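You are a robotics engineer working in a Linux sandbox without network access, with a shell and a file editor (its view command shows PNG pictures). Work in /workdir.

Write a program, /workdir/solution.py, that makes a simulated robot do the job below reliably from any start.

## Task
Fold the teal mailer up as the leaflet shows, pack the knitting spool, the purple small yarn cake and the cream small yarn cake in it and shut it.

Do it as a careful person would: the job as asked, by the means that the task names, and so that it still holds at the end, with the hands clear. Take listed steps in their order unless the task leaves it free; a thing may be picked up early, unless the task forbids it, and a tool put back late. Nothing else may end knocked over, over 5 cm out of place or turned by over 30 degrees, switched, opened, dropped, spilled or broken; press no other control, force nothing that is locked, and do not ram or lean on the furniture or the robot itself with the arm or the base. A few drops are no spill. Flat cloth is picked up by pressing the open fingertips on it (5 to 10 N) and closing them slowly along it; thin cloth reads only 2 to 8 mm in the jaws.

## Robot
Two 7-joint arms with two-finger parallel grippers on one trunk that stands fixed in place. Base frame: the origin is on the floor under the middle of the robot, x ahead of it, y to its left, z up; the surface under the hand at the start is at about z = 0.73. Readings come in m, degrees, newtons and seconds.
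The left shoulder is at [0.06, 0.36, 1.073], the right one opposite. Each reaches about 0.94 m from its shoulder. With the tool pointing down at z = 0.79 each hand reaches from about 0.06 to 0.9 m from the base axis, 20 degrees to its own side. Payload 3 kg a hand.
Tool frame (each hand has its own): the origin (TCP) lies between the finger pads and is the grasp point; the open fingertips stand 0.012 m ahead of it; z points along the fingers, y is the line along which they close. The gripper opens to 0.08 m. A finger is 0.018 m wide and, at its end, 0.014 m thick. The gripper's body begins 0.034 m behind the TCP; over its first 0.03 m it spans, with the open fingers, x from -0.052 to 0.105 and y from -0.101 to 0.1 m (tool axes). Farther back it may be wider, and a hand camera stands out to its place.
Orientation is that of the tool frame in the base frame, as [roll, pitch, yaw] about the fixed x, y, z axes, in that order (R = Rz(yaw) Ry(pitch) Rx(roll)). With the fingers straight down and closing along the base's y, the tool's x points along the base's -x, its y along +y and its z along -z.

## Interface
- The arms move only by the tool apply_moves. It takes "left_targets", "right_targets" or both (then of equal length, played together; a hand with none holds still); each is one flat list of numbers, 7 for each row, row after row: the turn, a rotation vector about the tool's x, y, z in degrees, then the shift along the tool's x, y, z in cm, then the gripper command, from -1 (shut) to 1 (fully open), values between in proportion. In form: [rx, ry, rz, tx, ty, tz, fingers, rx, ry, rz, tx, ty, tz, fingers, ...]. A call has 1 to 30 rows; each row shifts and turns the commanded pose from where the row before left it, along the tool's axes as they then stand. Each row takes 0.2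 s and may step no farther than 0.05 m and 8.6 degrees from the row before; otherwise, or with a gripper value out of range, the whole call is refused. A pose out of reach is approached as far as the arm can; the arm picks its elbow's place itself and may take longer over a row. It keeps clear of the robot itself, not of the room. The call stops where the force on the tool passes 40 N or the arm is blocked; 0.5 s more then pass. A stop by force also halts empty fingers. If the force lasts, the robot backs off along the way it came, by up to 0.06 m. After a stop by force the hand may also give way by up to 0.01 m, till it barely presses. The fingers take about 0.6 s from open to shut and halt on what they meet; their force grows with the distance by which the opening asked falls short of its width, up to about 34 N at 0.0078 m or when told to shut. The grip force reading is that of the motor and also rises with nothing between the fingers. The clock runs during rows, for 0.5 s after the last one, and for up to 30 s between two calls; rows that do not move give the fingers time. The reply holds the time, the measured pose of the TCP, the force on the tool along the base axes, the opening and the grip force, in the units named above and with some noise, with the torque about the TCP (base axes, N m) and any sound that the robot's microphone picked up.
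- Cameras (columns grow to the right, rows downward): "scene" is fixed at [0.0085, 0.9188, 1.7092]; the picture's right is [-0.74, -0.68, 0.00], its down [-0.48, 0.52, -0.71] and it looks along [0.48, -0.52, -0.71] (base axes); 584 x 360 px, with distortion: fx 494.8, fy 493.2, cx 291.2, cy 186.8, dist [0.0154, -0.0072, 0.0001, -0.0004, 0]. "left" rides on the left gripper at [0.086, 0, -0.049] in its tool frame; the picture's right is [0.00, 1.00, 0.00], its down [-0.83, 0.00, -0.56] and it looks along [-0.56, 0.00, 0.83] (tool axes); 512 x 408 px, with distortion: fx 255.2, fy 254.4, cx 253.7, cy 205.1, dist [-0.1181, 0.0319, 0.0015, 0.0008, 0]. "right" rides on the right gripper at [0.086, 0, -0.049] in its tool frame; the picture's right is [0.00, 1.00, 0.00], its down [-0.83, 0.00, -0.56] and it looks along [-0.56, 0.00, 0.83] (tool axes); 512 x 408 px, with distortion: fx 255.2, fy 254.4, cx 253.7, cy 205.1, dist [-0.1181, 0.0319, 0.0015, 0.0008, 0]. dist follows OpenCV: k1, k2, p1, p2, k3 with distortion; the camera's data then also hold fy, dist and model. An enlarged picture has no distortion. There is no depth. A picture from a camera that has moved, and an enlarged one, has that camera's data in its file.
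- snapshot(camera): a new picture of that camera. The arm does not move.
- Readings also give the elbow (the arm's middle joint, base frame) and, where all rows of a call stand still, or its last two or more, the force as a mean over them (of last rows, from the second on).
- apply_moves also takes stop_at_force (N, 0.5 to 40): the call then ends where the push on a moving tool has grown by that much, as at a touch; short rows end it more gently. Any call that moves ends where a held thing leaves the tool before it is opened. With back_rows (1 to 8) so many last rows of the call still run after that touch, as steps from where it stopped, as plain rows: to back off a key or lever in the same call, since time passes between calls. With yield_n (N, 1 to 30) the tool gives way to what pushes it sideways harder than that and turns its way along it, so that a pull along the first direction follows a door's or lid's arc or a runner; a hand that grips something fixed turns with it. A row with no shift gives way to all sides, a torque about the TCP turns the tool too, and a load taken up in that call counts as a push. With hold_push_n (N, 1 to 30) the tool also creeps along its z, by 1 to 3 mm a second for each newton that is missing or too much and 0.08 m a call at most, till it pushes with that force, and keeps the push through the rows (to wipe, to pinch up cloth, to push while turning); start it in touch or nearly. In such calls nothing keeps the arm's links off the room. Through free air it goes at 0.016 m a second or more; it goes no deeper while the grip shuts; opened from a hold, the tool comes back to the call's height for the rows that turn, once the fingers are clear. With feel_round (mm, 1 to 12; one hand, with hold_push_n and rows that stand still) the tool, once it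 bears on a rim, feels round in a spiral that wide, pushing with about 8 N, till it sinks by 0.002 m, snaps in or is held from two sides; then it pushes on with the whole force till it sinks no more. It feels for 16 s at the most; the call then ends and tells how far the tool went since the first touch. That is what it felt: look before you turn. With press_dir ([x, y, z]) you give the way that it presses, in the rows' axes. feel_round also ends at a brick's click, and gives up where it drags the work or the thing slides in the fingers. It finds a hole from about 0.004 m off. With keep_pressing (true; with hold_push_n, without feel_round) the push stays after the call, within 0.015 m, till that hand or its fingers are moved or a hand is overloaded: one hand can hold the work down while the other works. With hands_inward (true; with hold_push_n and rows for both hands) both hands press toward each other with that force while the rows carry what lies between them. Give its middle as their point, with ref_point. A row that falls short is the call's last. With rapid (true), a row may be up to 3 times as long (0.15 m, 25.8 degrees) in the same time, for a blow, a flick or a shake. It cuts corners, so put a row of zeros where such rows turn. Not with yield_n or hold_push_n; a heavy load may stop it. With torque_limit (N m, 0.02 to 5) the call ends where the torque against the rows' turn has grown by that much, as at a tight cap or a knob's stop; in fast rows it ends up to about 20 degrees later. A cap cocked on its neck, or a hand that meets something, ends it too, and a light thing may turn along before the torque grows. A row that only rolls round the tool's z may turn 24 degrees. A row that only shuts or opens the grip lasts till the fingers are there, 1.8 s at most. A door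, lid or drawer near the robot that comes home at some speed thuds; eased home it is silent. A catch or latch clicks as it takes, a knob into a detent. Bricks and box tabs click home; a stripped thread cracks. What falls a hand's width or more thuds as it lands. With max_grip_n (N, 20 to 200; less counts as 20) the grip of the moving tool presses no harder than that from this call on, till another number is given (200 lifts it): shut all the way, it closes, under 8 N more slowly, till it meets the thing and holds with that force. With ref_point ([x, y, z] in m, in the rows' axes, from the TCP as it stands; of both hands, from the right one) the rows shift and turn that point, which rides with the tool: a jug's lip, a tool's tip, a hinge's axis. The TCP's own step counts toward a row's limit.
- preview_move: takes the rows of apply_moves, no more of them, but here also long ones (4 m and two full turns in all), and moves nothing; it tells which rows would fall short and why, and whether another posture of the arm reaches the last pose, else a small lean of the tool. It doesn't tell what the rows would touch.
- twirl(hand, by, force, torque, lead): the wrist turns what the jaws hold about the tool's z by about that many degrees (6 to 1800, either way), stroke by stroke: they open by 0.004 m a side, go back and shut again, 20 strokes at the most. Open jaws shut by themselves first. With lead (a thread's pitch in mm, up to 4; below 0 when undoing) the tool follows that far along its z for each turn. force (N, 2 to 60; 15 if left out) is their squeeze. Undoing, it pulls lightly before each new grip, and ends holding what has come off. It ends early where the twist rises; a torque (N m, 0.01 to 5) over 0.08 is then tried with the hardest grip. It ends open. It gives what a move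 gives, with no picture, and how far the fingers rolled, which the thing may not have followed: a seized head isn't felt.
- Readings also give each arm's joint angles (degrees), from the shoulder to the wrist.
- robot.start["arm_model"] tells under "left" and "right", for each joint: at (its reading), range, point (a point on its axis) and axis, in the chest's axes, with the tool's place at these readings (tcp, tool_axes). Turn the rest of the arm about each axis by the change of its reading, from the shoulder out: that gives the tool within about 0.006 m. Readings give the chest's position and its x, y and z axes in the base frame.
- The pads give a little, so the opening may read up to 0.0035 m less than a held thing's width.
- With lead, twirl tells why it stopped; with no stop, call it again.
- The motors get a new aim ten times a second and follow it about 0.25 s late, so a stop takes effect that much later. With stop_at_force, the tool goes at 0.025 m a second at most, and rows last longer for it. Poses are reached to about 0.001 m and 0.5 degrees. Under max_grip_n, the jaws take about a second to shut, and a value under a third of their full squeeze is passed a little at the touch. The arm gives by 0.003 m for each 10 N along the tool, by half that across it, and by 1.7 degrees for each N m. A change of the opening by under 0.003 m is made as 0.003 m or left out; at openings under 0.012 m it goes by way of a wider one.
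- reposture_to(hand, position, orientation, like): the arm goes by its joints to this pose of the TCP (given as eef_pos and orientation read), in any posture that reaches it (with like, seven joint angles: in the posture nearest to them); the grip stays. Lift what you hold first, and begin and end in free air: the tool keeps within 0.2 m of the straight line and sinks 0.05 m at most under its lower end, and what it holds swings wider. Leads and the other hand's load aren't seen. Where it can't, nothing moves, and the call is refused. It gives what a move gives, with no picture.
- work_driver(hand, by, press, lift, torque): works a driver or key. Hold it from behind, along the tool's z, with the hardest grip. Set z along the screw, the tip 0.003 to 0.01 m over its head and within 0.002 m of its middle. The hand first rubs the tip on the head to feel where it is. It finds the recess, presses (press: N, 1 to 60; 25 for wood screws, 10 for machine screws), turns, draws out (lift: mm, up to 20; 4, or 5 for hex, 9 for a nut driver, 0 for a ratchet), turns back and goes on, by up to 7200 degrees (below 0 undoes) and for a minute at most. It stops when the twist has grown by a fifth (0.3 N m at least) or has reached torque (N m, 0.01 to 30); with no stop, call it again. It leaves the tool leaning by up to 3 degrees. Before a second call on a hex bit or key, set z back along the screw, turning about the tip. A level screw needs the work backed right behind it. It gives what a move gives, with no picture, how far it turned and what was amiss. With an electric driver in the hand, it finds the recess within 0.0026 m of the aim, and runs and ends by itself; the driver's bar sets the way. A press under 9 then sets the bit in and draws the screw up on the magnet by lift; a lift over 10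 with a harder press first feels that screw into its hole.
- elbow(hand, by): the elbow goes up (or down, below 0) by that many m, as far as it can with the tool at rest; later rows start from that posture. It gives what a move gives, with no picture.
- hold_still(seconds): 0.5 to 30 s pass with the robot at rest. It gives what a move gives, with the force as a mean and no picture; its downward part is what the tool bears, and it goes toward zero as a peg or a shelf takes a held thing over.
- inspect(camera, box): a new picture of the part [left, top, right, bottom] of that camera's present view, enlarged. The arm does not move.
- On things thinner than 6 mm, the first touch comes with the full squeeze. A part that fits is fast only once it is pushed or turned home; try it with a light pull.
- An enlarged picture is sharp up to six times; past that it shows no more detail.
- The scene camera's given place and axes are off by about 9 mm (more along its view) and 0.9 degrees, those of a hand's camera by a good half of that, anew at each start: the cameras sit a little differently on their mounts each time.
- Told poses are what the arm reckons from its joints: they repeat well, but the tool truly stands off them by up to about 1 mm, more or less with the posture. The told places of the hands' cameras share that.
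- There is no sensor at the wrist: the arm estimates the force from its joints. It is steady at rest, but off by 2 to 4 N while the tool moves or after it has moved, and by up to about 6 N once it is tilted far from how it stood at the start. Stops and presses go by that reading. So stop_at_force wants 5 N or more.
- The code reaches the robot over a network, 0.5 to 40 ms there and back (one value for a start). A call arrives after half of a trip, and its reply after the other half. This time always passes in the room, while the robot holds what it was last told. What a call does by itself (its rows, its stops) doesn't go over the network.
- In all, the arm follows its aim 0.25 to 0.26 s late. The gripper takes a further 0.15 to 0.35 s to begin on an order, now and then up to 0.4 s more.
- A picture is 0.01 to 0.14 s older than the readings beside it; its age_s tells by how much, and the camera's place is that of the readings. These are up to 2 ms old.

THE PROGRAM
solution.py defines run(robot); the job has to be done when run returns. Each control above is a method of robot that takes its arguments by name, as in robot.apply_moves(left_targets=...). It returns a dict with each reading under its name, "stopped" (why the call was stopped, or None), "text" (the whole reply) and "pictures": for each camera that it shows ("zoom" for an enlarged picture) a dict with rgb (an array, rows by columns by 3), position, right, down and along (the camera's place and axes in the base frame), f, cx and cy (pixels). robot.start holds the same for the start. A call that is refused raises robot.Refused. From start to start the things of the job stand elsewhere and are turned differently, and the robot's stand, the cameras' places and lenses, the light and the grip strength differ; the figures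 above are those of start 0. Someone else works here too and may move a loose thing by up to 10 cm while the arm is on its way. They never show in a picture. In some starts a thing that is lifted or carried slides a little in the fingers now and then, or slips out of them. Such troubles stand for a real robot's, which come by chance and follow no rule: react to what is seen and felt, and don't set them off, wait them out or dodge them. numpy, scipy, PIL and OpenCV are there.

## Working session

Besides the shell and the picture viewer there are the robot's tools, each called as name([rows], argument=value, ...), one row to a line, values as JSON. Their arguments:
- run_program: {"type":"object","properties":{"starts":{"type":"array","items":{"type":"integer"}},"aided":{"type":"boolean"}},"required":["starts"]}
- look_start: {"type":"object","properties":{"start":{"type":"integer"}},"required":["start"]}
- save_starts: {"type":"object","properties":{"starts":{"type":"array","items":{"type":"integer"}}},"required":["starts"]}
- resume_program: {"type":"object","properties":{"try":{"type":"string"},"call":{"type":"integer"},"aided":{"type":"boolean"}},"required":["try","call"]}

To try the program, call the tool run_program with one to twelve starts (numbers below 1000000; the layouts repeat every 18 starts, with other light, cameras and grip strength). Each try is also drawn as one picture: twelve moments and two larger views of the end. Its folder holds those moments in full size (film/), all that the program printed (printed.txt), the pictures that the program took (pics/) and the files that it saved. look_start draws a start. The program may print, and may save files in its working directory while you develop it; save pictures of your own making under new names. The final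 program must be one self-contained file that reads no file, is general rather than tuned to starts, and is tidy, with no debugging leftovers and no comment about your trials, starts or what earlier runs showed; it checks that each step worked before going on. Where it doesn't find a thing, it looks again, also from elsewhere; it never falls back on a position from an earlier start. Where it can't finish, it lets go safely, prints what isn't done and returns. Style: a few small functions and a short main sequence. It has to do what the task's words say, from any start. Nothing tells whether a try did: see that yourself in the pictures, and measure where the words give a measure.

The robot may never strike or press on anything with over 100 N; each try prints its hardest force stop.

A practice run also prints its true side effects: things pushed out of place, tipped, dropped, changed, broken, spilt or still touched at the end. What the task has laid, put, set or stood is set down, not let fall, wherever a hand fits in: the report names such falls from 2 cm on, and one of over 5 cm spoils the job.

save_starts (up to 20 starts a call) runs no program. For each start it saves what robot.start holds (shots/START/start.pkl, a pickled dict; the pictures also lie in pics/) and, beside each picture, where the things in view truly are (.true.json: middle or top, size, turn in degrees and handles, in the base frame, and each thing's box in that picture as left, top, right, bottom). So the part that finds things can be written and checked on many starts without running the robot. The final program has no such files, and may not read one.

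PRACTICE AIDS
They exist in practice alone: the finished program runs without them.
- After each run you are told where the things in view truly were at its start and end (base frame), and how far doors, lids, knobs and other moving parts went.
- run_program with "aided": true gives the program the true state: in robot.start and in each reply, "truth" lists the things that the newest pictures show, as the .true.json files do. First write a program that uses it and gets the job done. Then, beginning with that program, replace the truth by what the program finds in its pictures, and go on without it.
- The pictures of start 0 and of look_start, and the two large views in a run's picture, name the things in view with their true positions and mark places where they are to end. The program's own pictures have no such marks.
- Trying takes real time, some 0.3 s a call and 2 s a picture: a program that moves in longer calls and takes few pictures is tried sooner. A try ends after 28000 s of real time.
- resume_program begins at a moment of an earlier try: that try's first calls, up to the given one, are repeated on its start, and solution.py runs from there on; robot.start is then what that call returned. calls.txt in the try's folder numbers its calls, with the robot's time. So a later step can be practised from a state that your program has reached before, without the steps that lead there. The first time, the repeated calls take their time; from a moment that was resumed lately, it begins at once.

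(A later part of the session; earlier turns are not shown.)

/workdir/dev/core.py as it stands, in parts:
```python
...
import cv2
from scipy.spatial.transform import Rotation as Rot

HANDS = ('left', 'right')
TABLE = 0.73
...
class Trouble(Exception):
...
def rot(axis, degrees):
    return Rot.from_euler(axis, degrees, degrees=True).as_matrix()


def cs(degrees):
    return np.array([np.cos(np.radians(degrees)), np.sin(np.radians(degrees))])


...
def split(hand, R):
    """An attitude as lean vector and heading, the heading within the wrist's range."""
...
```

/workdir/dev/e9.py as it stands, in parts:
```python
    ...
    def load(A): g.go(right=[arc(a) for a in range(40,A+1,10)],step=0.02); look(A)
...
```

View /workdir/v/a.png

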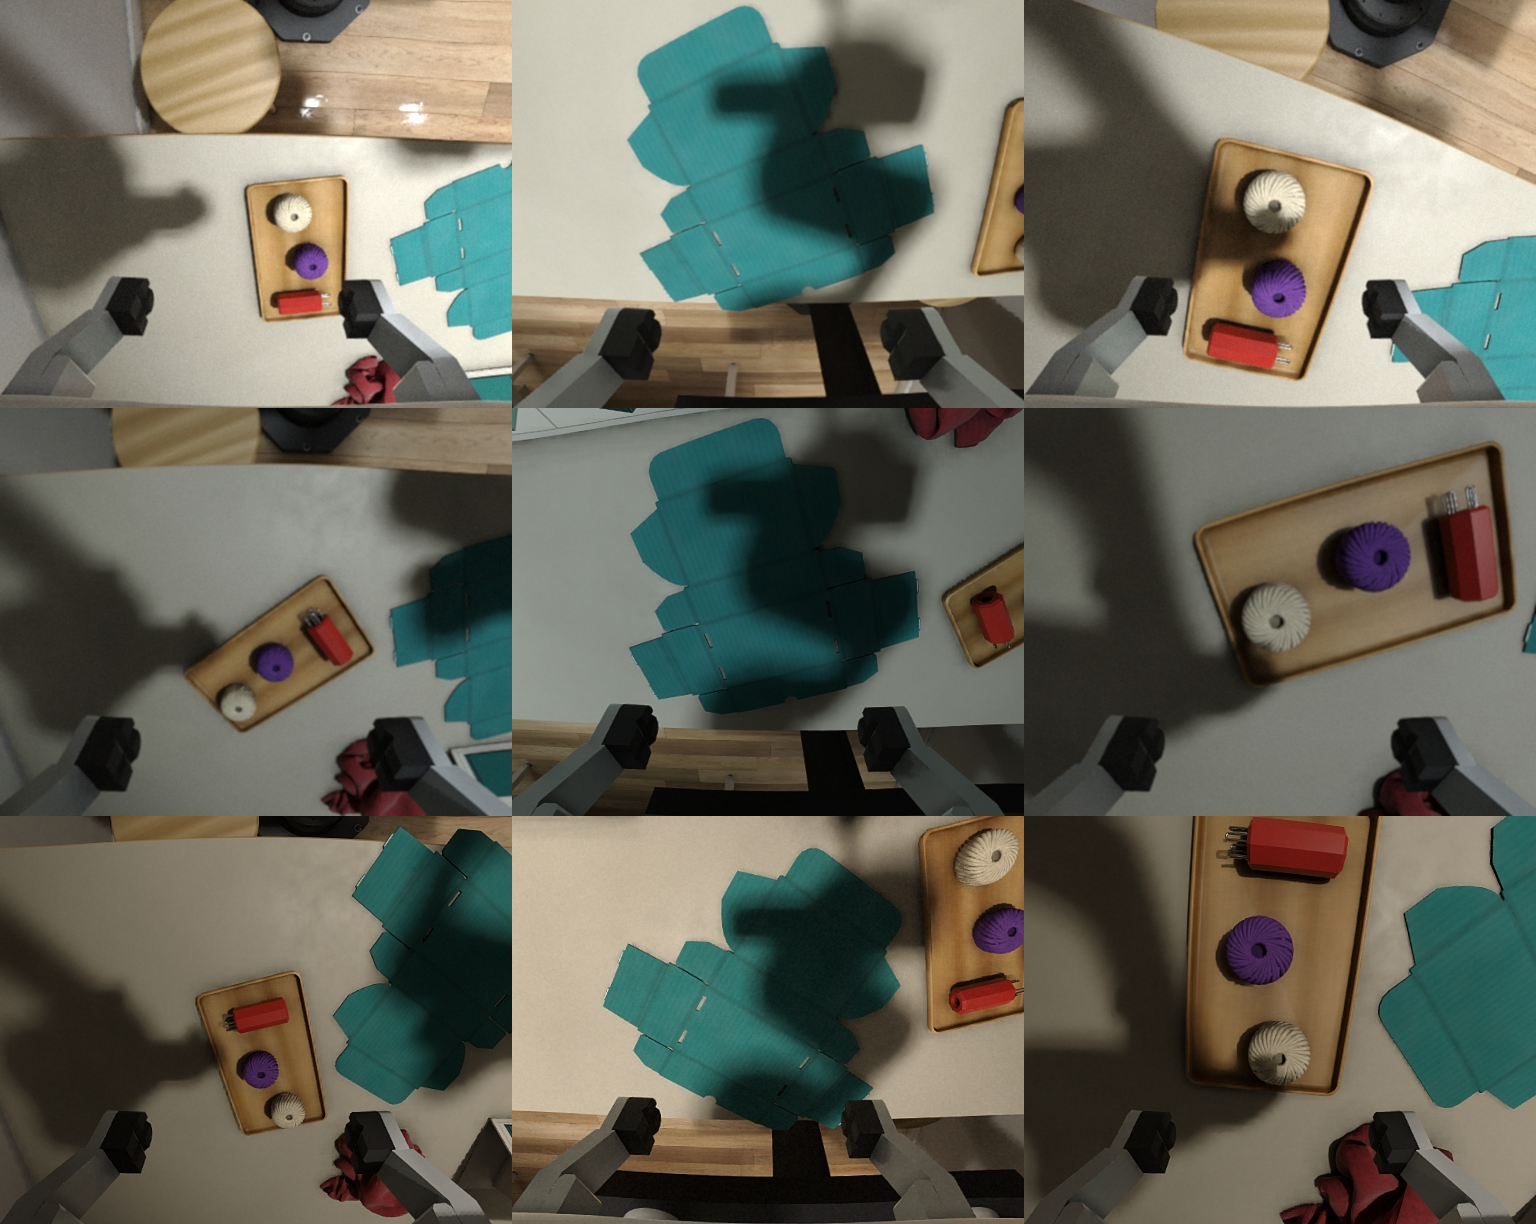

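```bash
cd /workdir && cat > dev/see.py <<'E'


def blank():
    """The mailer's panels: the panel that each hangs on, a point of its crease, the way it points, its outline."""
    def both(half): return half + [(-u, v) for u, v in half[::-1]]
    panels = {'base': (None, (0, 0), 0, both([(93.4, -56.5), (93.4, 56.5)])),
              'front': ('base', (0, -56.5), -90, both([(0, -100.5), (8, -103.5), (11, -111), (90.5, -111), (90.5, -56.5)])),
              'back': ('base', (0, 56.5), 90, both([(90.5, 56.5), (90.5, 111.5)])),
              'lid': ('back', (0, 111.5), 90, both([(82, 111.5), (82, 221.2)])),
              'tuck': ('lid', (0, 221.2), 90, both([(77.5, 221.2), (77.5, 250), (72, 264), (57, 270)]))}
    ear = [(90, 59.5), (139, 59.5), (142, 62.5), (142, 95), (116, 109), (90, 110)]
    for s in (1, -1):
        for name, parent, crease, outline in (
                ('front ear', 'front', 90, [(u, -v) for u, v in ear]), ('back ear', 'back', 90, ear),
                ('outer', 'base', 93.4, [(93.4, -58), (148.3, -58), (148.3, 58), (93.4, 58)]),
                ('ridge', ('outer', s), 148.3, [(148.3, -54), (155, -54), (155, 54), (148.3, 54)]),
                ('inner', ('ridge', s), 155, [(155, -54), (207.7, -51), (207.7, 51), (155, 54)]),
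                ('wing', 'lid', 81.9, [(81.9, 114.5), (92, 117.5), (100, 124.5), (114, 142.5), (124, 163.5),
                                       (127, 180), (126, 196), (81.9, 213.5)])):
            panels[name, s] = (parent, (s * crease, 0), 90 - 90 * s, [(s * u, v) for u, v in outline])
    return panels


PANELS = blank()


def placed(state):
    """Each panel's place in the base frame, as a matrix on its points (u, v, w, 1) in mm."""
    frames = {}
    for name, (parent, crease, out, _) in PANELS.items():
        T = np.eye(4)
        if parent is None:
            T[:3] = np.column_stack([rot('z', state['yaw']), [state['x'], state['y'], 1000 * TABLE + 1.3]]) / 1000
        else:
            T[:3, :3] = cv2.Rodrigues(np.append(cs(out - 90), 0) * np.radians(state[name]))[0]
            T[:3, 3] = (np.eye(3) - T[:3, :3]) @ [*crease, 0]
        frames[name] = frames[parent] @ T if parent else T
    return frames


class View:
    """A picture, straightened and white-balanced, with its camera."""

    def __init__(self, picture, mount=np.zeros(6)):
        self.K = np.array([[picture['f'], 0, picture['cx']], [0, picture.get('fy', picture['f']), picture['cy']], [0, 0, 1]])
        self.told = np.array(picture['position']), np.column_stack([picture[k] for k in ('right', 'down', 'along')])
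        self.remount(mount)
        rgb = cv2.undistort(np.float32(picture['rgb']), self.K, np.float64(picture.get('dist', np.zeros(5))))
        plain = rgb[(rgb.min(2) > 0.68 * rgb.max(2)) & (rgb.max(2) > 40) & (rgb.max(2) < 245)]
        self.rgb = rgb * np.median(plain[:, 1:2] / plain, axis=0)
        r, g, b = cv2.split(cv2.GaussianBlur(self.rgb, (0, 0), 0.8))
        self.teal = np.float32((r < 0.62 * g - 1) & (b > 0.6 * g) & (b < 1.6 * g))
        self.green = self.rgb[..., 1] - self.rgb[..., 0]

    def remount(self, mount):
        place, axes = self.told
        self.place, self.axes = place + axes @ mount[:3] / 1000, axes @ cv2.Rodrigues(np.radians(mount[3:]))[0]

    def pixels(self, points):
        seen = (points - self.place) @ self.axes @ self.K.T
        return seen[..., :2] / np.maximum(seen[..., 2:], 0.01)

    def point(self, pixel, height):
        ray = self.axes @ np.linalg.solve(self.K, [*pixel, 1])
        return self.place + ray * (TABLE + height / 1000 - self.place[2]) / ray[2]

    def faces(self, frames):
        """For each panel the corners (u, v, w, 1) of the face that is turned to the camera."""
        return {name: np.array([(u, v, 1.3 * np.sign(T[:3, 2] @ (self.place - T[:3, 3])), 1) for u, v in PANELS[name][3]])
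                for name, T in frames.items()}

    def outline(self, frames):
        mask = np.zeros(self.teal.shape, np.uint8)
        for name, face in self.faces(frames).items():
            cv2.fillPoly(mask, [np.int32(16 * self.pixels(face @ frames[name][:3].T))], 1, shift=4)
        return cv2.morphologyEx(mask, cv2.MORPH_CLOSE, np.ones((3, 3), np.uint8))

    def cover(self, state):
        """How many more teal pixels than others the mailer would cover."""
        mask = self.outline(placed(state))
        return 2 * cv2.mean(self.teal, mask)[0] * cv2.countNonZero(mask) - cv2.countNonZero(mask)

    def rim(self, state, window):
        """Points of the mailer's silhouette, each with its normal and the nearest teal edge along that."""
        frames = placed(state)
        mask, rows = self.outline(frames), []
        for i, (name, face) in enumerate(self.faces(frames).items()):
            corners = self.pixels(face @ frames[name][:3].T)
            sense = np.sign(cv2.contourArea(np.float32(corners), True))
            for a, b, side in zip(face, np.roll(face, -1, 0), np.roll(corners, -1, 0) - corners):
                n = int(min(np.linalg.norm(side), 400) / 4)
                for p in np.linspace(a, b, n + 2)[1:-1]:
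                    rows.append([i, *p, *(sense * side[::-1] * [1, -1] / np.linalg.norm(side))])
        rows = np.reshape(rows, (-1, 7))
        at, normal = self.pixels(spots(frames, rows)), rows[:, 5:]
        def along(image, t): return sample(image, at[:, None] + t[..., None] * normal[:, None])
        keep = along(np.float32(1 - mask), np.array([2.0, 4.0])).min(1) > 0.9
        rows, at, normal = rows[keep], at[keep], normal[keep]
        t = np.arange(-window - 2.5, window + 3)
        teal = along(self.teal, t) > 0.5
        edge = teal[:, :-3] & teal[:, 1:-2] & ~teal[:, 2:-1] & ~teal[:, 3:]
        near = (t[1:-2] + 0.5)[np.argmin(np.abs(t[1:-2] + 0.5) + 99 * ~edge, 1)]
        green = along(self.green, near[:, None] + np.arange(-3, 2.1, 0.5))
        share = np.clip((green - green[:, -1:]) / np.maximum(green[:, :1] - green[:, -1:], 1), 0, 1)
        off = np.where(edge.any(1), near - 3.25 + 0.5 * share.sum(1), np.nan)
        return rows, at + off[:, None] * normal, off


def sample(image, pixels):
    return cv2.remap(image, *np.moveaxis(np.float32(pixels), -1, 0), cv2.INTER_LINEAR)


def spots(frames, rows):
    return np.einsum('nij,nj->ni', np.array(list(frames.values()))[np.int32(rows[:, 0]), :3], rows[:, 1:5])


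def search(views, state, free, steps=(16, 8, 4, 2)):
    """Step the free figures of the state till the mailer covers the teal in the views best."""
    def cover(s): return sum(view.cover(s) for view in views)
    best = cover(state)
    for step in steps:
        for _ in range(8):
            before = best
            for name in free:
                for sign in (1, -1):
                    trial = {**state, name: state[name] + sign * step * (0.5 if name == 'yaw' else 1)}
                    score = cover(trial)
                    if score > best + 10:
                        state, best = trial, score
            if best == before:
                break
    return state, best


def refine(views, state, free, mounts=()):
    """Fit the silhouette to the teal edges; `mounts` lists the views of each camera that is fitted as well."""
    start = np.r_[[state[name] for name in free], np.zeros(6 * len(mounts))]
    doubt = np.r_[np.full(len(free), 6.0), [5, 5, 5, 0.5, 0.5, 0.5] * len(mounts)]

    def unpack(x):
        for k, group in enumerate(mounts):
            for view in group:
                view.remount(x[len(free) + 6 * k:][:6])
        return {**state, **dict(zip(free, x))}

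    def misfit(x):
        frames = placed(unpack(x))
        return np.concatenate([(x - start) / doubt] + [
            ((view.pixels(spots(frames, rows)) - edge) * rows[:, 5:]).sum(1)[np.isfinite(off)]
            for view, (rows, edge, off) in zip(views, rims)])
    x = start
    for window in (10, 6, 3, 2):
        rims = [view.rim(unpack(x), window) for view in views]
        x = least_squares(misfit, x, loss='cauchy', f_scale=window / 4, max_nfev=8).x
    state = unpack(x)
    off = np.concatenate([view.rim(state, 2)[2] for view in views])
    return state, np.mean(np.abs(off) < 1.5), x[len(free):].reshape(-1, 6)


def locate(view):
    """The flat blank's rough place."""
    count, _, stats, middles = cv2.connectedComponentsWithStats(np.uint8(view.teal))
    if count < 2:
        raise Trouble('the mailer is not in view')
    middle = 1000 * view.point(middles[1 + np.argmax(stats[1:, 4])], 3)[:2]
    flat = dict.fromkeys(PANELS, 0.0)
    tries = [dict(flat, **dict(zip('xy', middle - 50 * cs(yaw + 90))), yaw=yaw) for yaw in range(-240, 120, 15)]
    tries = sorted(tries, key=view.cover)[-4:]
    return max((search([view], state, ('x', 'y', 'yaw')) for state in tries), key=lambda found: found[1])[0]
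E
sed -i 's/^from scipy.spatial.transform import Rotation as Rot/from scipy.optimize import least_squares\nfrom scipy.spatial.transform import Rotation as Rot/' dev/core.py
cat > dev/v1.py <<'E'
import pickle,time,sys
for f in('core','see'): exec(open(f'dev/{f}.py').read())
np.set_printoptions(precision=2,suppress=True,linewidth=200)
ALL=[]
for n in (1,2,5,8,9,14):
    D=pickle.load(open(f'runs/046_start{n}/views.pkl','rb')); t0=time.time()
    V={h:[View(d['pic']) for d in D if d['hand']==h and d['tag']=='cal'] for h in HANDS}
    s=locate(V['left'][0]); t1=time.time()
    views=V['left']+V['right']
    s,q,m=refine(views,s,('x','y','yaw'),[V['left'],V['right']])
    T={e['name']:e for d in D for e in d['truth']}
    ax=T['teal mailer right outer wall']['axis']; yaw=np.degrees(np.arctan2(ax[1],ax[0]))+90
    print(n,'err',np.array([s['x'],s['y']])-1000*np.array(T['teal mailer']['centre'][:2]),round((s['yaw']-yaw+180)%360-180,2),'q',round(q,2),m.ravel(),round(t1-t0,1),round(time.time()-t1,1))
    print('    ',[np.array([refine([v],s,('x','y','yaw'))[0][k]-s[k] for k in('x','y','yaw')]) for v in views])
    ALL.append((views,s))
pickle.dump([[ (v.rim(s,3),np.linalg.norm(v.place-[s['x']/1000,s['y']/1000,.73])/v.K[0,0]*1000) for v in views] for views,s in ALL],open('/tmp/rims.pkl','wb'))
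E
python dev/v1.py
```

```text
1 err [-0.79 -0.21] -1.29 q 0.89 [ -4.64  -1.12  -1.45  -0.37  -0.7    1.69   5.25  -3.9  -13.18  -0.34  -0.81   1.45] 0.5 0.5
     [array([0.09, 0.05, 0.01]), array([-0.06, -0.01, -0.01]), array([ 0.02,  0.11, -0.24]), array([-0.02, -0.19, -0.03]), array([-0.12,  0.06, -0.  ])]
2 err [0.2 0.4] 0.27 q 0.88 [ 0.3  -5.77 10.63 -1.05 -0.51 -0.15  3.96  1.06 -8.05 -0.56 -0.23 -0.62] 0.4 0.5
     [array([ 0.17,  0.05, -0.08]), array([-0.13,  0.15,  0.02]), array([ 0.06, -0.26,  0.02]), array([ 0.02, -0.13,  0.02]), array([-0.12, -0.  , -0.01])]
5 err [ 0.93 -0.66] 1.86 q 0.91 [-3.05 -0.7  -3.81  0.21  0.56 -1.42  3.17  3.17 -4.77 -1.03  0.61 -1.94] 0.5 0.5
     [array([ 0.03, -0.04, -0.04]), array([-0.09, -0.02,  0.08]), array([-0.06, -0.14, -0.04]), array([-0.01,  0.25,  0.04]), array([ 0.09, -0.18, -0.05])]
8 err [ 0.95 -0.17] -0.14 q 0.89 [ 3.45 -3.86  2.3  -0.73  0.16 -0.41  1.23 -0.65 12.63  0.71  0.12 -0.08] 0.5 0.5
     [array([ 0.02, -0.03, -0.03]), array([-0.18,  0.06,  0.02]), array([-0.04, -0.18, -0.  ]), array([-0.16,  1.06, -0.05]), array([ 0.37, -0.26, -0.04])]
9 err [ 0.22 -0.14] -1.17 q 0.86 [ 0.38  1.83 -6.54 -0.76 -0.4   1.44  1.11 -1.69 -7.14 -0.27  0.14  1.54] 0.5 0.5
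     [array([-0.18, -0.14,  0.24]), array([-0.01, -0.07,  0.  ]), array([-0.07, -0.03, -0.03]), array([-0.35,  0.38,  0.01]), array([ 0.59, -0.13, -0.06])]
14 err [-1.14 -1.33] 1.63 q 0.89 [  5.88   1.83 -10.29   0.52   0.05  -1.47  -3.76  -3.6   -0.63   0.14   1.02  -0.97] 0.5 0.5
     [array([-0.21,  0.  ,  0.02]), array([ 0.13, -0.1 , -0.01]), array([-0.01,  0.08,  0.01]), array([0.  , 0.16, 0.01]), array([ 0.18,  0.  , -0.03])]
```

```bash
cd /workdir && python - <<'E'
import pickle
for f in('core','see'): exec(open(f'dev/{f}.py').read())
R=pickle.load(open('/tmp/rims.pkl','rb')); names=list(PANELS)
rows=np.vstack([np.c_[r[0][:,:3],r[2]*k] for run in R for r,k in run])
for i,n in enumerate(names):
    P=np.array(PANELS[n][3],float); m=rows[rows[:,0]==i]
    out=[]
    for a,b in zip(P,np.roll(P,-1,0)):
        d=b-a; L=np.linalg.norm(d)
        if L<1: continue
        t=(m[:,1:3]-a)@d/L**2; e=np.abs((m[:,1:3]-a)@[d[1],-d[0]])/L
        k=(e<0.01)&(t>0)&(t<1)
        if k.sum()>20: out.append(f'{a.tolist()}>{np.nanmedian(m[k&(t<.5),3]):.1f},{np.nanmedian(m[k&(t>.4),3]):.1f}({np.isnan(m[k,3]).mean():.1f})')
    if not(isinstance(n,tuple) and n[1]<0 and n[0]!='inner'): print(n,*out)
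E
```

```text
base
front [0.0, -100.5]>nan,-0.7(0.0) [8.0, -103.5]>-0.7,-1.0(0.0) [11.0, -111.0]>0.2,0.1(0.0) [-90.5, -111.0]>0.1,0.1(0.0) [-11.0, -111.0]>-1.6,-1.1(0.0) [-8.0, -103.5]>nan,-1.0(0.0)
back
lid [-82.0, 221.2]>0.2,nan(0.0)
tuck [77.5, 221.2]>-0.9,-0.9(0.0) [77.5, 250.0]>0.0,-0.1(0.0) [72.0, 264.0]>0.0,0.3(0.0) [57.0, 270.0]>0.1,-0.0(0.0) [-57.0, 270.0]>0.3,0.2(0.0) [-72.0, 264.0]>-0.9,-0.6(0.0) [-77.5, 250.0]>-1.0,-0.9(0.0)
('front ear', 1) [142.0, -62.5]>-0.1,0.0(0.0) [142.0, -95.0]>-1.2,-1.1(0.0) [116.0, -109.0]>-1.9,-1.2(0.0)
('back ear', 1) [142.0, 62.5]>-0.1,-0.2(0.0) [142.0, 95.0]>-1.3,-1.1(0.0) [116.0, 109.0]>-1.3,-1.1(0.0)
('outer', 1)
('ridge', 1) [155.0, 54.0]>nan,-1.0(0.0)
('inner', 1) [155.0, -54.0]>-0.7,-0.7(0.0) [207.7, -51.0]>0.5,0.4(0.0) [207.7, 51.0]>-1.0,-1.1(0.0)
('wing', 1) [92.0, 117.5]>0.4,0.6(0.0) [100.0, 124.5]>1.9,2.5(0.0) [114.0, 142.5]>3.1,3.3(0.0) [124.0, 163.5]>2.9,1.6(0.0) [127.0, 180.0]>0.6,0.9(0.0) [126.0, 196.0]>2.0,1.8(0.0)
('inner', -1) [-155.0, -54.0]>-1.0,-1.0(0.0) [-207.7, -51.0]>0.5,0.3(0.0) [-207.7, 51.0]>-0.9,-0.9(0.0)
numpy/lib/_nanfunctions_impl.py:1214: RuntimeWarning: Mean of empty slice
  return np.nanmean(a, axis, out=out, keepdims=keepdims)
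```

```bash
cd /workdir && cat > dev/v2.py <<'E'
exec(open('dev/v1.py').read().replace('print(','(lambda *a:0)('))
u,v=np.meshgrid(np.arange(-220,220.01,0.25),np.arange(-120,280.01,0.25))
acc=0;cnt=0
for views,s in ALL:
    T=placed(s)['base']; P=np.stack([u,v,0*u+1.3,0*u+1],-1)@T[:3].T
    for w in views[:3]:
        px=w.pixels(P)
        g=np.maximum(w.green,0); loc=cv2.dilate(cv2.blur(g,(3,3)),np.ones((5,5)))
        soft=np.float32(np.clip(g/np.maximum(loc,1),0,1)*cv2.dilate(w.teal,np.ones((5,5))))
        acc=acc+sample(soft,px); cnt=cnt+sample(np.ones_like(soft),px)
A=acc/cnt; A=(A+A[:,::-1])/2
c=max(cv2.findContours(np.uint8(A>0.47),cv2.RETR_EXTERNAL,cv2.CHAIN_APPROX_NONE)[0],key=len)
p=cv2.approxPolyDP(c,2.0,True)[:,0]*0.25+[-220,-120]
print([tuple(q) for q in p.round(1).tolist() if q[0]>=0])
E
python dev/v2.py
```

```text
[(56.2, 270.8), (64.5, 268.8), (71.8, 263.5), (75.8, 257.2), (77.5, 249.5), (77.5, 226.0), (78.2, 223.8), (82.5, 220.8), (83.8, 216.0), (86.2, 214.0), (124.8, 200.5), (127.0, 199.2), (128.2, 197.0), (128.2, 162.2), (126.2, 157.2), (114.5, 137.5), (105.8, 127.0), (98.5, 120.8), (86.8, 114.8), (86.5, 113.8), (93.5, 109.5), (114.0, 108.2), (118.8, 107.2), (141.8, 94.0), (142.8, 91.8), (142.8, 65.8), (140.0, 60.5), (140.8, 58.8), (148.0, 57.5), (150.8, 54.5), (154.0, 53.5), (205.2, 51.0), (208.2, 49.2), (208.8, 43.0), (210.5, 37.5), (210.5, 21.8), (208.5, 15.2), (208.2, -15.2), (210.2, -21.8), (210.2, -37.5), (208.5, -42.8), (208.0, -49.2), (204.8, -51.0), (152.2, -53.8), (147.0, -58.0), (140.8, -58.8), (140.0, -60.8), (142.0, -63.8), (142.8, -66.8), (142.2, -93.2), (139.8, -95.8), (117.0, -107.8), (95.2, -109.0), (87.0, -111.5), (14.0, -111.8), (11.2, -110.2), (8.8, -105.5), (6.5, -103.2), (1.2, -101.2)]
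```

```bash
cd /workdir && python - <<'E'
s=open('dev/see.py').read()
s=s.replace("both([(0, -100.5), (8, -103.5), (11, -111), (90.5, -111), (90.5, -56.5)])","both([(4, -100.5), (12, -111), (90.5, -111), (90.5, -56.5)])")
s=s.replace("both([(77.5, 221.2), (77.5, 250), (72, 264), (57, 270)])","both([(76.8, 221.2), (76.8, 252), (71.5, 264), (58, 270)])")
s=s.replace("(142, 95), (116, 109), (90, 110)]","(142, 93.5), (117, 107.3), (90, 109)]")
s=s.replace("[(148.3, -54), (155, -54), (155, 54), (148.3, 54)]","[(148.3, -53), (155, -53), (155, 53), (148.3, 53)]")
s=s.replace("[(155, -54), (207.7, -51), (207.7, 51), (155, 54)]","[(155, -53), (208, -50.2), (208, 50.2), (155, 53)]")
s=s.replace("""[(81.9, 114.5), (92, 117.5), (100, 124.5), (114, 142.5), (124, 163.5),
                                       (127, 180), (126, 196), (81.9, 213.5)]""","[(81.9, 113), (99, 121.5), (114, 137.5), (127.6, 160), (127.6, 199), (81.9, 215)]")
s=s.replace('''    def faces(self, frames):''','''    def above(self, corner, size, height, pitch=1.0):
        """The picture laid out on a level plane: rows along x, columns along y, `pitch` mm apart."""
        x, y = (np.mgrid[:size[0]:pitch, :size[1]:pitch].T / 1000 + corner).T
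        return sample(self.rgb, self.pixels(np.dstack([x, y, np.full_like(x, TABLE + height / 1000)])))

    def faces(self, frames):''')
s+='''

def table_edge(views):
    """The x of the table's near edge: the wooden floor shows before it."""
    r, g, b = np.moveaxis(np.hstack([view.above((0.25, -0.4), (400, 900), 0, 2) for view in views]), -1, 0)
    wood = (r > 1.25 * b + 5).sum(1) / (np.sum(r > 0.7 * g + 5, 1) + 100)
    return 0.25 + 0.002 * np.argmax(np.convolve(wood, [-1] * 5 + [1] * 5, 'same')[:-6])


def disc(diameter):
    kernel = cv2.getStructuringElement(cv2.MORPH_ELLIPSE, (diameter, diameter))
    return np.float32(kernel) / kernel.sum()


def find_cake(view, colour, corner, size):
    """The middle of the yarn cake of that colour, or None. Cream yarn differs from the table by its strands."""
    image = view.above(corner, size, 28)
    r, g, b = cv2.split(cv2.GaussianBlur(image, (0, 0), 1.5))
    if colour == 'purple':
        yarn = (b > 1.35 * g + 2) & (r > g)
    else:
        light = np.log(image[..., 1] + 15)
        strands = np.abs(cv2.GaussianBlur(light, (0, 0), 0.7) - cv2.GaussianBlur(light, (0, 0), 1.8))
        strands = cv2.medianBlur(np.uint8(np.clip(1000 * strands, 0, 255)), 9)
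        yarn = (r > 0.93 * g) & (r < 1.25 * g) & (b > 0.62 * r) & (b < 1.05 * g) & (strands > 1.5 * np.median(strands[g > 8]) + 3)
    fill = cv2.filter2D(np.float32(yarn), -1, disc(57), borderType=cv2.BORDER_CONSTANT)
    score = cv2.GaussianBlur(fill - cv2.filter2D(np.float32(yarn), -1, disc(81)), (0, 0), 2)
    best = np.unravel_index(np.argmax(score), score.shape)
    DBG.append((yarn, fill[best], score[best]))
    return corner + np.array(best) / 1000 if fill[best] > 0.4 else None


def find_spool(view, corner, size):
    """The spool's middle and the way that its pegs point, or None."""
    image = view.above(corner, size, 20)
    r, g, b = cv2.split(cv2.GaussianBlur(image, (0, 0), 1))
    red = cv2.morphologyEx(np.uint8((r > 1.9 * g + 4) & (b > 0.55 * g)), cv2.MORPH_OPEN, np.uint8(disc(9) > 0))
    for contour in cv2.findContours(red, cv2.RETR_EXTERNAL, cv2.CHAIN_APPROX_NONE)[0]:
        middle, sides, angle = cv2.minAreaRect(contour[..., ::-1].copy())
        DBG.append((sides, cv2.contourArea(contour) / max(1, np.prod(sides))))
        if 64 < max(sides) < 92 and 28 < min(sides) < 48 and cv2.contourArea(contour) > 0.84 * np.prod(sides):
            angle += 90 * (sides[1] > sides[0])
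            def stripes(a):
                patch = middle + np.mgrid[41:53, -13:14].T @ [cs(a), cs(a + 90)]
                return np.abs(np.diff(np.log(sample(image[..., 2], patch[..., ::-1]) + 15), axis=0)).mean()
            DBG.append((stripes(angle), stripes(angle + 180)))
            angle = max((angle, angle + 180), key=stripes)
            return corner + (middle + 9.5 * cs(angle)) / 1000, angle
    return None
'''
open('dev/see.py','w').write(s)
E
cat > dev/v3.py <<'E'
import pickle,time,sys
for f in('core','see'): exec(open(f'dev/{f}.py').read())
np.set_printoptions(precision=1,suppress=True,linewidth=200)
ims=[]
for n in (1,2,5,8,9,14):
    D=pickle.load(open(f'runs/046_start{n}/views.pkl','rb'))
    V={h:[View(d['pic']) for d in D if d['hand']==h and d['tag']=='cal'] for h in HANDS}
    T={e['name']:e for d in D for e in d['truth']}
    ax=T['teal mailer right outer wall']['axis']; yaw=np.degrees(np.arctan2(ax[1],ax[0]))+90
    s=locate(V['left'][0]); s['yaw']=yaw
    s,q,m=refine(V['left']+V['right'],s,('x','y'),[V['left'],V['right']])
    edge=table_edge(V['left']+V['right']); print(n,'q',round(q,2),'edge',edge,[round(table_edge([v]),3) for v in V['left']+V['right']])
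    cakes=np.array([e['centre'][:2] for e in D[0]['truth'] if 'cake' in e['name']]); sp=T['knitting spool']
    for d in D:
        if d['tag']=='cal': continue
        v=View(d['pic'],m[1]); corner=np.array([edge+0.01,-0.47]); size=(430,520); out=[]
        for c in('purple','cream'):
            DBG=[]; p=find_cake(v,c,corner,size)
            out+=[c[0],None if p is None else 1000*(p-cakes[np.argmin(np.linalg.norm(cakes-p,axis=1))]),'%.2f %.2f'%DBG[0][1:]]
        if d is D[0] or d is D[-1]: ims.append(cv2.resize(np.uint8(np.clip(v.above(corner,size,28)*0.8+DBG[0][0][...,None]*[0,0,150],0,255)),None,fx=.7,fy=.7))
        DBG=[]; p=find_spool(v,corner,size)
        print('   ',d['tag'],*out,'s',p and (1000*(p[0]-sp['centre'][:2]),round((p[1]-sp['yaw'])%360)),np.hstack([np.hstack(x) for x in DBG[-2:]]).round(2).tolist() if DBG else '')
cv2.imwrite('v/a.png',np.vstack([np.hstack(ims[i:i+4]) for i in(0,4,8)])[...,::-1])
E
python dev/v3.py
```

```text
1 q 1.0 edge 0.432 [np.float64(0.432), np.float64(0.432), np.float64(0.43), np.float64(0.432), np.float64(0.432)]
    tray p [-1. -1.] 0.94 0.44 c [125. 167.] 0.63 0.21 s (array([-0.3, -0.4]), 1) [75.29, 35.02, 0.91, 0.01, 0.1]
    near p [-1.  0.] 0.94 0.41 c [-27. -62.] 0.84 0.26 s (array([1.7, 1.3]), 1) [78.91, 38.14, 0.89, 0.01, 0.25]
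    near p [-1.  0.] 0.94 0.44 c [ 49. -84.] 0.94 0.27 s None [74.92, 14.52, 0.78, 21.37, 8.38, 0.78]
    near p [-1.  1.] 0.90 0.44 c [132. -71.] 0.94 0.27 s None [37.0, 17.0, 0.8, 77.06, 42.15, 0.56]
2 q 0.98 edge 0.532 [np.float64(0.532), np.float64(0.532), np.float64(0.53), np.float64(0.532), np.float64(0.324)]
    tray p [ 1. -1.] 0.95 0.41 c [1. 1.] 0.76 0.28 s None [34.0, 20.0, 0.75, 48.57, 78.17, 0.9]
    near p None 0.18 0.09 c None 0.27 0.10 s None [28.0, 19.0, 0.73, 39.05, 55.21, 0.78]
    near p [ 1. -1.] 0.95 0.45 c [-1.  0.] 0.77 0.30 s None [40.23, 78.23, 0.83]
    near p [ 1. -1.] 0.96 0.41 c [0. 0.] 0.87 0.36 s None [54.56, 79.26, 0.9]
5 q 0.99 edge 0.432 [np.float64(0.432), np.float64(0.432), np.float64(0.432), np.float64(0.434), np.float64(0.43)]
    tray p [0. 0.] 0.92 0.44 c [1. 3.] 0.77 0.24 s None [34.0, 16.0, 0.74, 75.4, 36.1, 0.8]
    near p [-1. -1.] 0.92 0.42 c [-28. -54.] 0.85 0.18 s (array([1.4, 0.1]), 1) [79.34, 36.98, 0.91, 0.01, 0.17]
    near p [ 0. -1.] 0.93 0.44 c [5. 1.] 0.91 0.33 s None [74.59, 14.29, 0.82, 15.52, 7.83, 0.78]
    near p [-1.  0.] 0.90 0.43 c [-1.  1.] 0.92 0.31 s None [38.0, 18.0, 0.79, 73.58, 26.5, 0.64]
8 q 1.0 edge 0.432 [np.float64(0.434), np.float64(0.432), np.float64(0.434), np.float64(0.432), np.float64(0.43)]
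    tray p [0. 0.] 0.95 0.43 c [  52. -187.] 0.87 0.24 s (array([6.5, 3.6]), 0) [81.13, 38.22, 0.88, 0.01, 0.17]
    near p [ 1. -1.] 0.95 0.43 c [-8.  3.] 0.79 0.27 s (array([3.9, 1. ]), 0) [79.53, 38.22, 0.89, 0.05, 0.25]
    near p [1. 0.] 0.95 0.45 c [2. 0.] 0.68 0.26 s None [9.49, 18.97, 0.76, 80.23, 38.56, 0.64]
    near p [0. 1.] 0.94 0.44 c [0. 1.] 0.81 0.32 s None [77.37, 35.31, 0.64]
9 q 0.98 edge 0.432 [np.float64(0.432), np.float64(0.432), np.float64(0.43), np.float64(0.432), np.float64(0.436)]
    tray p [-2. -2.] 0.89 0.42 c [0. 0.] 0.71 0.26 s (array([ 0.7, -3.1]), 359) [38.9, 82.85, 0.9, 0.01, 0.06]
    near p [ 0. -1.] 0.95 0.43 c [  89. -151.] 0.95 0.25 s (array([ 1.4, -1.8]), 359) [37.34, 77.89, 0.92, 0.01, 0.19]
    near p [ 0. -2.] 0.93 0.44 c [128. -79.] 0.94 0.25 s (array([-0. , -3.5]), 359) [37.67, 79.36, 0.92, 0.01, 0.13]
    near p [-1. -2.] 0.91 0.43 c [-1. -1.] 0.86 0.37 s None [38.0, 19.0, 0.79, 41.74, 78.74, 0.8]
14 q 0.98 edge 0.382 [np.float64(0.382), np.float64(0.382), np.float64(0.382), np.float64(0.382), np.float64(0.384)]
    tray p [-1. -1.] 0.95 0.43 c [-3.  1.] 0.70 0.23 s (array([ 1.7, -0.2]), 0) [36.62, 77.37, 0.91, 0.01, 0.19]
    near p [ 0. -1.] 0.93 0.41 c [-3.  1.] 0.80 0.29 s (array([0.6, 1.2]), 360) [37.97, 79.36, 0.91, 0.01, 0.3]
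    near p [0. 0.] 0.93 0.44 c [4. 3.] 0.88 0.34 s None [11.0, 39.0, 0.75, 36.87, 77.13, 0.72]
    near p [-1.  0.] 0.89 0.43 c [-2.  1.] 0.97 0.40 s (array([-0.6,  1.8]), 4) [33.52, 79.69, 0.86, 0.01, 0.24]
```

```bash
cd /workdir; ls; ls dev; wc -l dev/*.py; cat dev/core.py
```

```text
__pycache__
dev
pics
runs
shots
solution.py
start0
v
aid.py
core.py
dry.py
e1.py
e10.py
e2.py
e3.py
e4.py
e5.py
e6.py
e7.py
e8.py
e9.py
e9b.py
geo.py
layouts.py
lib0.py
mk.sh
ops.py
ops_043.py
r1.py
r2.py
rect.py
see.py
sim.py
t0.py
t1.py
t2.py
t3.py
v1.py
v2.py
v3.py
    43 dev/aid.py
   138 dev/core.py
    23 dev/dry.py
    37 dev/e1.py
    19 dev/e10.py
    17 dev/e2.py
    22 dev/e3.py
    32 dev/e4.py
    26 dev/e5.py
    28 dev/e6.py
    31 dev/e7.py
    25 dev/e8.py
    33 dev/e9.py
    13 dev/e9b.py
    20 dev/geo.py
    16 dev/layouts.py
    97 dev/lib0.py
   372 dev/ops.py
   366 dev/ops_043.py
     7 dev/r1.py
    24 dev/r2.py
    24 dev/rect.py
   222 dev/see.py
   160 dev/sim.py
    12 dev/t0.py
     8 dev/t1.py
    11 dev/t2.py
     5 dev/t3.py
    16 dev/v1.py
    14 dev/v2.py
    23 dev/v3.py
  1884 total
import re

import numpy as np
import cv2
from scipy.optimize import least_squares
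from scipy.spatial.transform import Rotation as Rot

HANDS = ('left', 'right')
TABLE = 0.73
TIP = 12.4


class Trouble(Exception):
    pass


def rot(axis, degrees):
    return Rot.from_euler(axis, degrees, degrees=True).as_matrix()


def cs(degrees):
    return np.array([np.cos(np.radians(degrees)), np.sin(np.radians(degrees))])


def attitude(camera, lean=0.0, toward=0.0):
    """Fingers down, the camera on the side `camera` (degrees), the wrist leaning toward `toward`."""
    swing = Rot.from_rotvec(np.append(cs(toward + 90), 0) * lean, degrees=True).as_matrix()
    return swing @ rot('z', camera) @ np.diag([1.0, -1.0, -1.0])


def split(hand, R):
    """An attitude as lean vector and heading, the heading within the wrist's range."""
    axis = np.cross([0, 0, -1], R[:, 2])
    swing = axis / max(np.linalg.norm(axis), 1e-12) * np.degrees(np.arctan2(np.linalg.norm(axis), -R[2, 2]))
    x = Rot.from_rotvec(-swing, degrees=True).apply(R[:, 0])
    low = -60 if hand == 'left' else 60
    return np.append(swing[:2], (np.degrees(np.arctan2(x[1], x[0])) - low) % 360 + low)


def join(a):
    return Rot.from_rotvec([a[0], a[1], 0], degrees=True).as_matrix() @ attitude(a[2])


class Rig:
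    """Both arms. A way point is (TCP position, attitude, opening in mm)."""

    def __init__(self, robot):
        self.robot, self.reply, self.clicks = robot, robot.start, 0
        self.aim = {h: (self.pos(h), self.att(h), min(self.width(h), 80)) for h in HANDS}

    def pos(self, hand):
        return np.array(self.reply[hand + '_eef_pos'])

    def att(self, hand):
        return Rot.from_euler('xyz', self.reply[hand + '_orientation'], degrees=True).as_matrix()

    def width(self, hand):
        return 1000 * self.reply[hand + '_gripper_width']

    def force(self, hand):
        return np.array(self.reply[hand + '_ft_force'])

    def take(self, reply):
        self.reply = reply
        self.clicks += sum(line.count('click') for line in reply['text'].split('\n') if line.startswith('heard'))

    def plan(self, ways, step, turn):
        """For each hand the way points cut into rows, and for each row the leg that it is on."""
        ways = {h: [self.aim[h]] + w for h, w in ways.items()}
        rows, legs = {h: [] for h in ways}, []
        for i in range(len(next(iter(ways.values()))) - 1):
            ends = {h: [np.r_[1000 * p, split(h, R), w] for p, R, w in ways[h][i:i + 2]] for h in ways}
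            n = max(max(np.linalg.norm((b - a)[:3]) / step, np.linalg.norm((b - a)[3:6]) / turn)
                    for a, b in ends.values())
            n = max(1, int(np.ceil(n - 1e-6)))
            legs += [i] * n
            for h, (a, b) in ends.items():
                for k in range(n):
                    p, q = a + (b - a) * k / n, a + (b - a) * (k + 1) / n
                    R = join(p[3:6])
                    spin = Rot.from_matrix(R.T @ join(q[3:6])).as_rotvec(degrees=True)
                    rows[h].append([*spin, *(R.T @ (q - p)[:3] / 10), np.clip(q[6] / 40 - 1, -1, 1)])
        return rows, legs

    def move(self, step=45.0, turn=8.0, loose=0, **ways):
        """Go through the way points; `loose` times the move goes on after card has slid off a finger."""
        options = {k: ways.pop(k) for k in list(ways) if k not in HANDS}
        ways = {h: w if isinstance(w, list) else [w] for h, w in ways.items()}
        ways = {h: w + w[-1:] * (max(map(len, ways.values())) - len(w)) for h, w in ways.items()}
        rows, legs = self.plan(ways, step, turn)
        for k in range(0, len(legs), 30):
            self.take(self.robot.apply_moves(
                **{h + '_targets': np.ravel(r[k:k + 30]).tolist() for h, r in rows.items()}, **options))
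            short = [line for line in self.reply['text'].split('\n') if 'out of reach' in line]
            why = self.reply['stopped'] or (short and short[0])
            if why:
                row = re.search(r'row (\d+)', why)
                row = min(k + int(row[1]) - 1 if row else k, len(legs) - 1)
                for h in ways:
                    self.aim[h] = (self.pos(h), self.att(h), 40 * (rows[h][row][6] + 1))
                if loose and 'left the tool' in why:
                    return self.move(step, turn, loose - 1, **{h: w[legs[row]:] for h, w in ways.items()}, **options)
                raise Trouble(why)
        for h in ways:
            self.aim[h] = ways[h][-1]

    def wait(self, seconds):
        self.take(self.robot.hold_still(seconds=seconds))

    def press(self, hand, newtons, free):
        """Go down or up till the hand bears on what is under it with that force."""
        for _ in range(4):
            missing = newtons - (self.force(hand)[2] - free)
            if abs(missing) < 2.5:
                break
            self.move(step=3, loose=3, **{hand: self.shifted(hand, (0, 0, -np.clip(missing / 3.5, -4, 4)))})

    def shifted(self, hand, mm=(0, 0, 0), width=None):
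        p, R, w = self.aim[hand]
        return p + np.array(mm) / 1000, R, w if width is None else width


class Mailer:
    """The mailer's place and fold angles. Its frame: u to its right, v toward the lid, z up; mm."""

    def __init__(self, centre, yaw):
        self.centre, self.yaw, self.angles = np.array([centre[0], centre[1], TABLE]), yaw, {}

    def world(self, point):
        return self.centre + np.asarray(point, float) @ rot('z', self.yaw).T / 1000

    def local(self, point):
        return 1000 * (point - self.centre) @ rot('z', self.yaw)

    def at(self, point, R, width, tool=(0, 0, TIP)):
        """The way point that puts the tool's point `tool` at `point`."""
        R = rot('z', self.yaw) @ R
        return self.world(point) - R @ np.array(tool) / 1000, R, width
```

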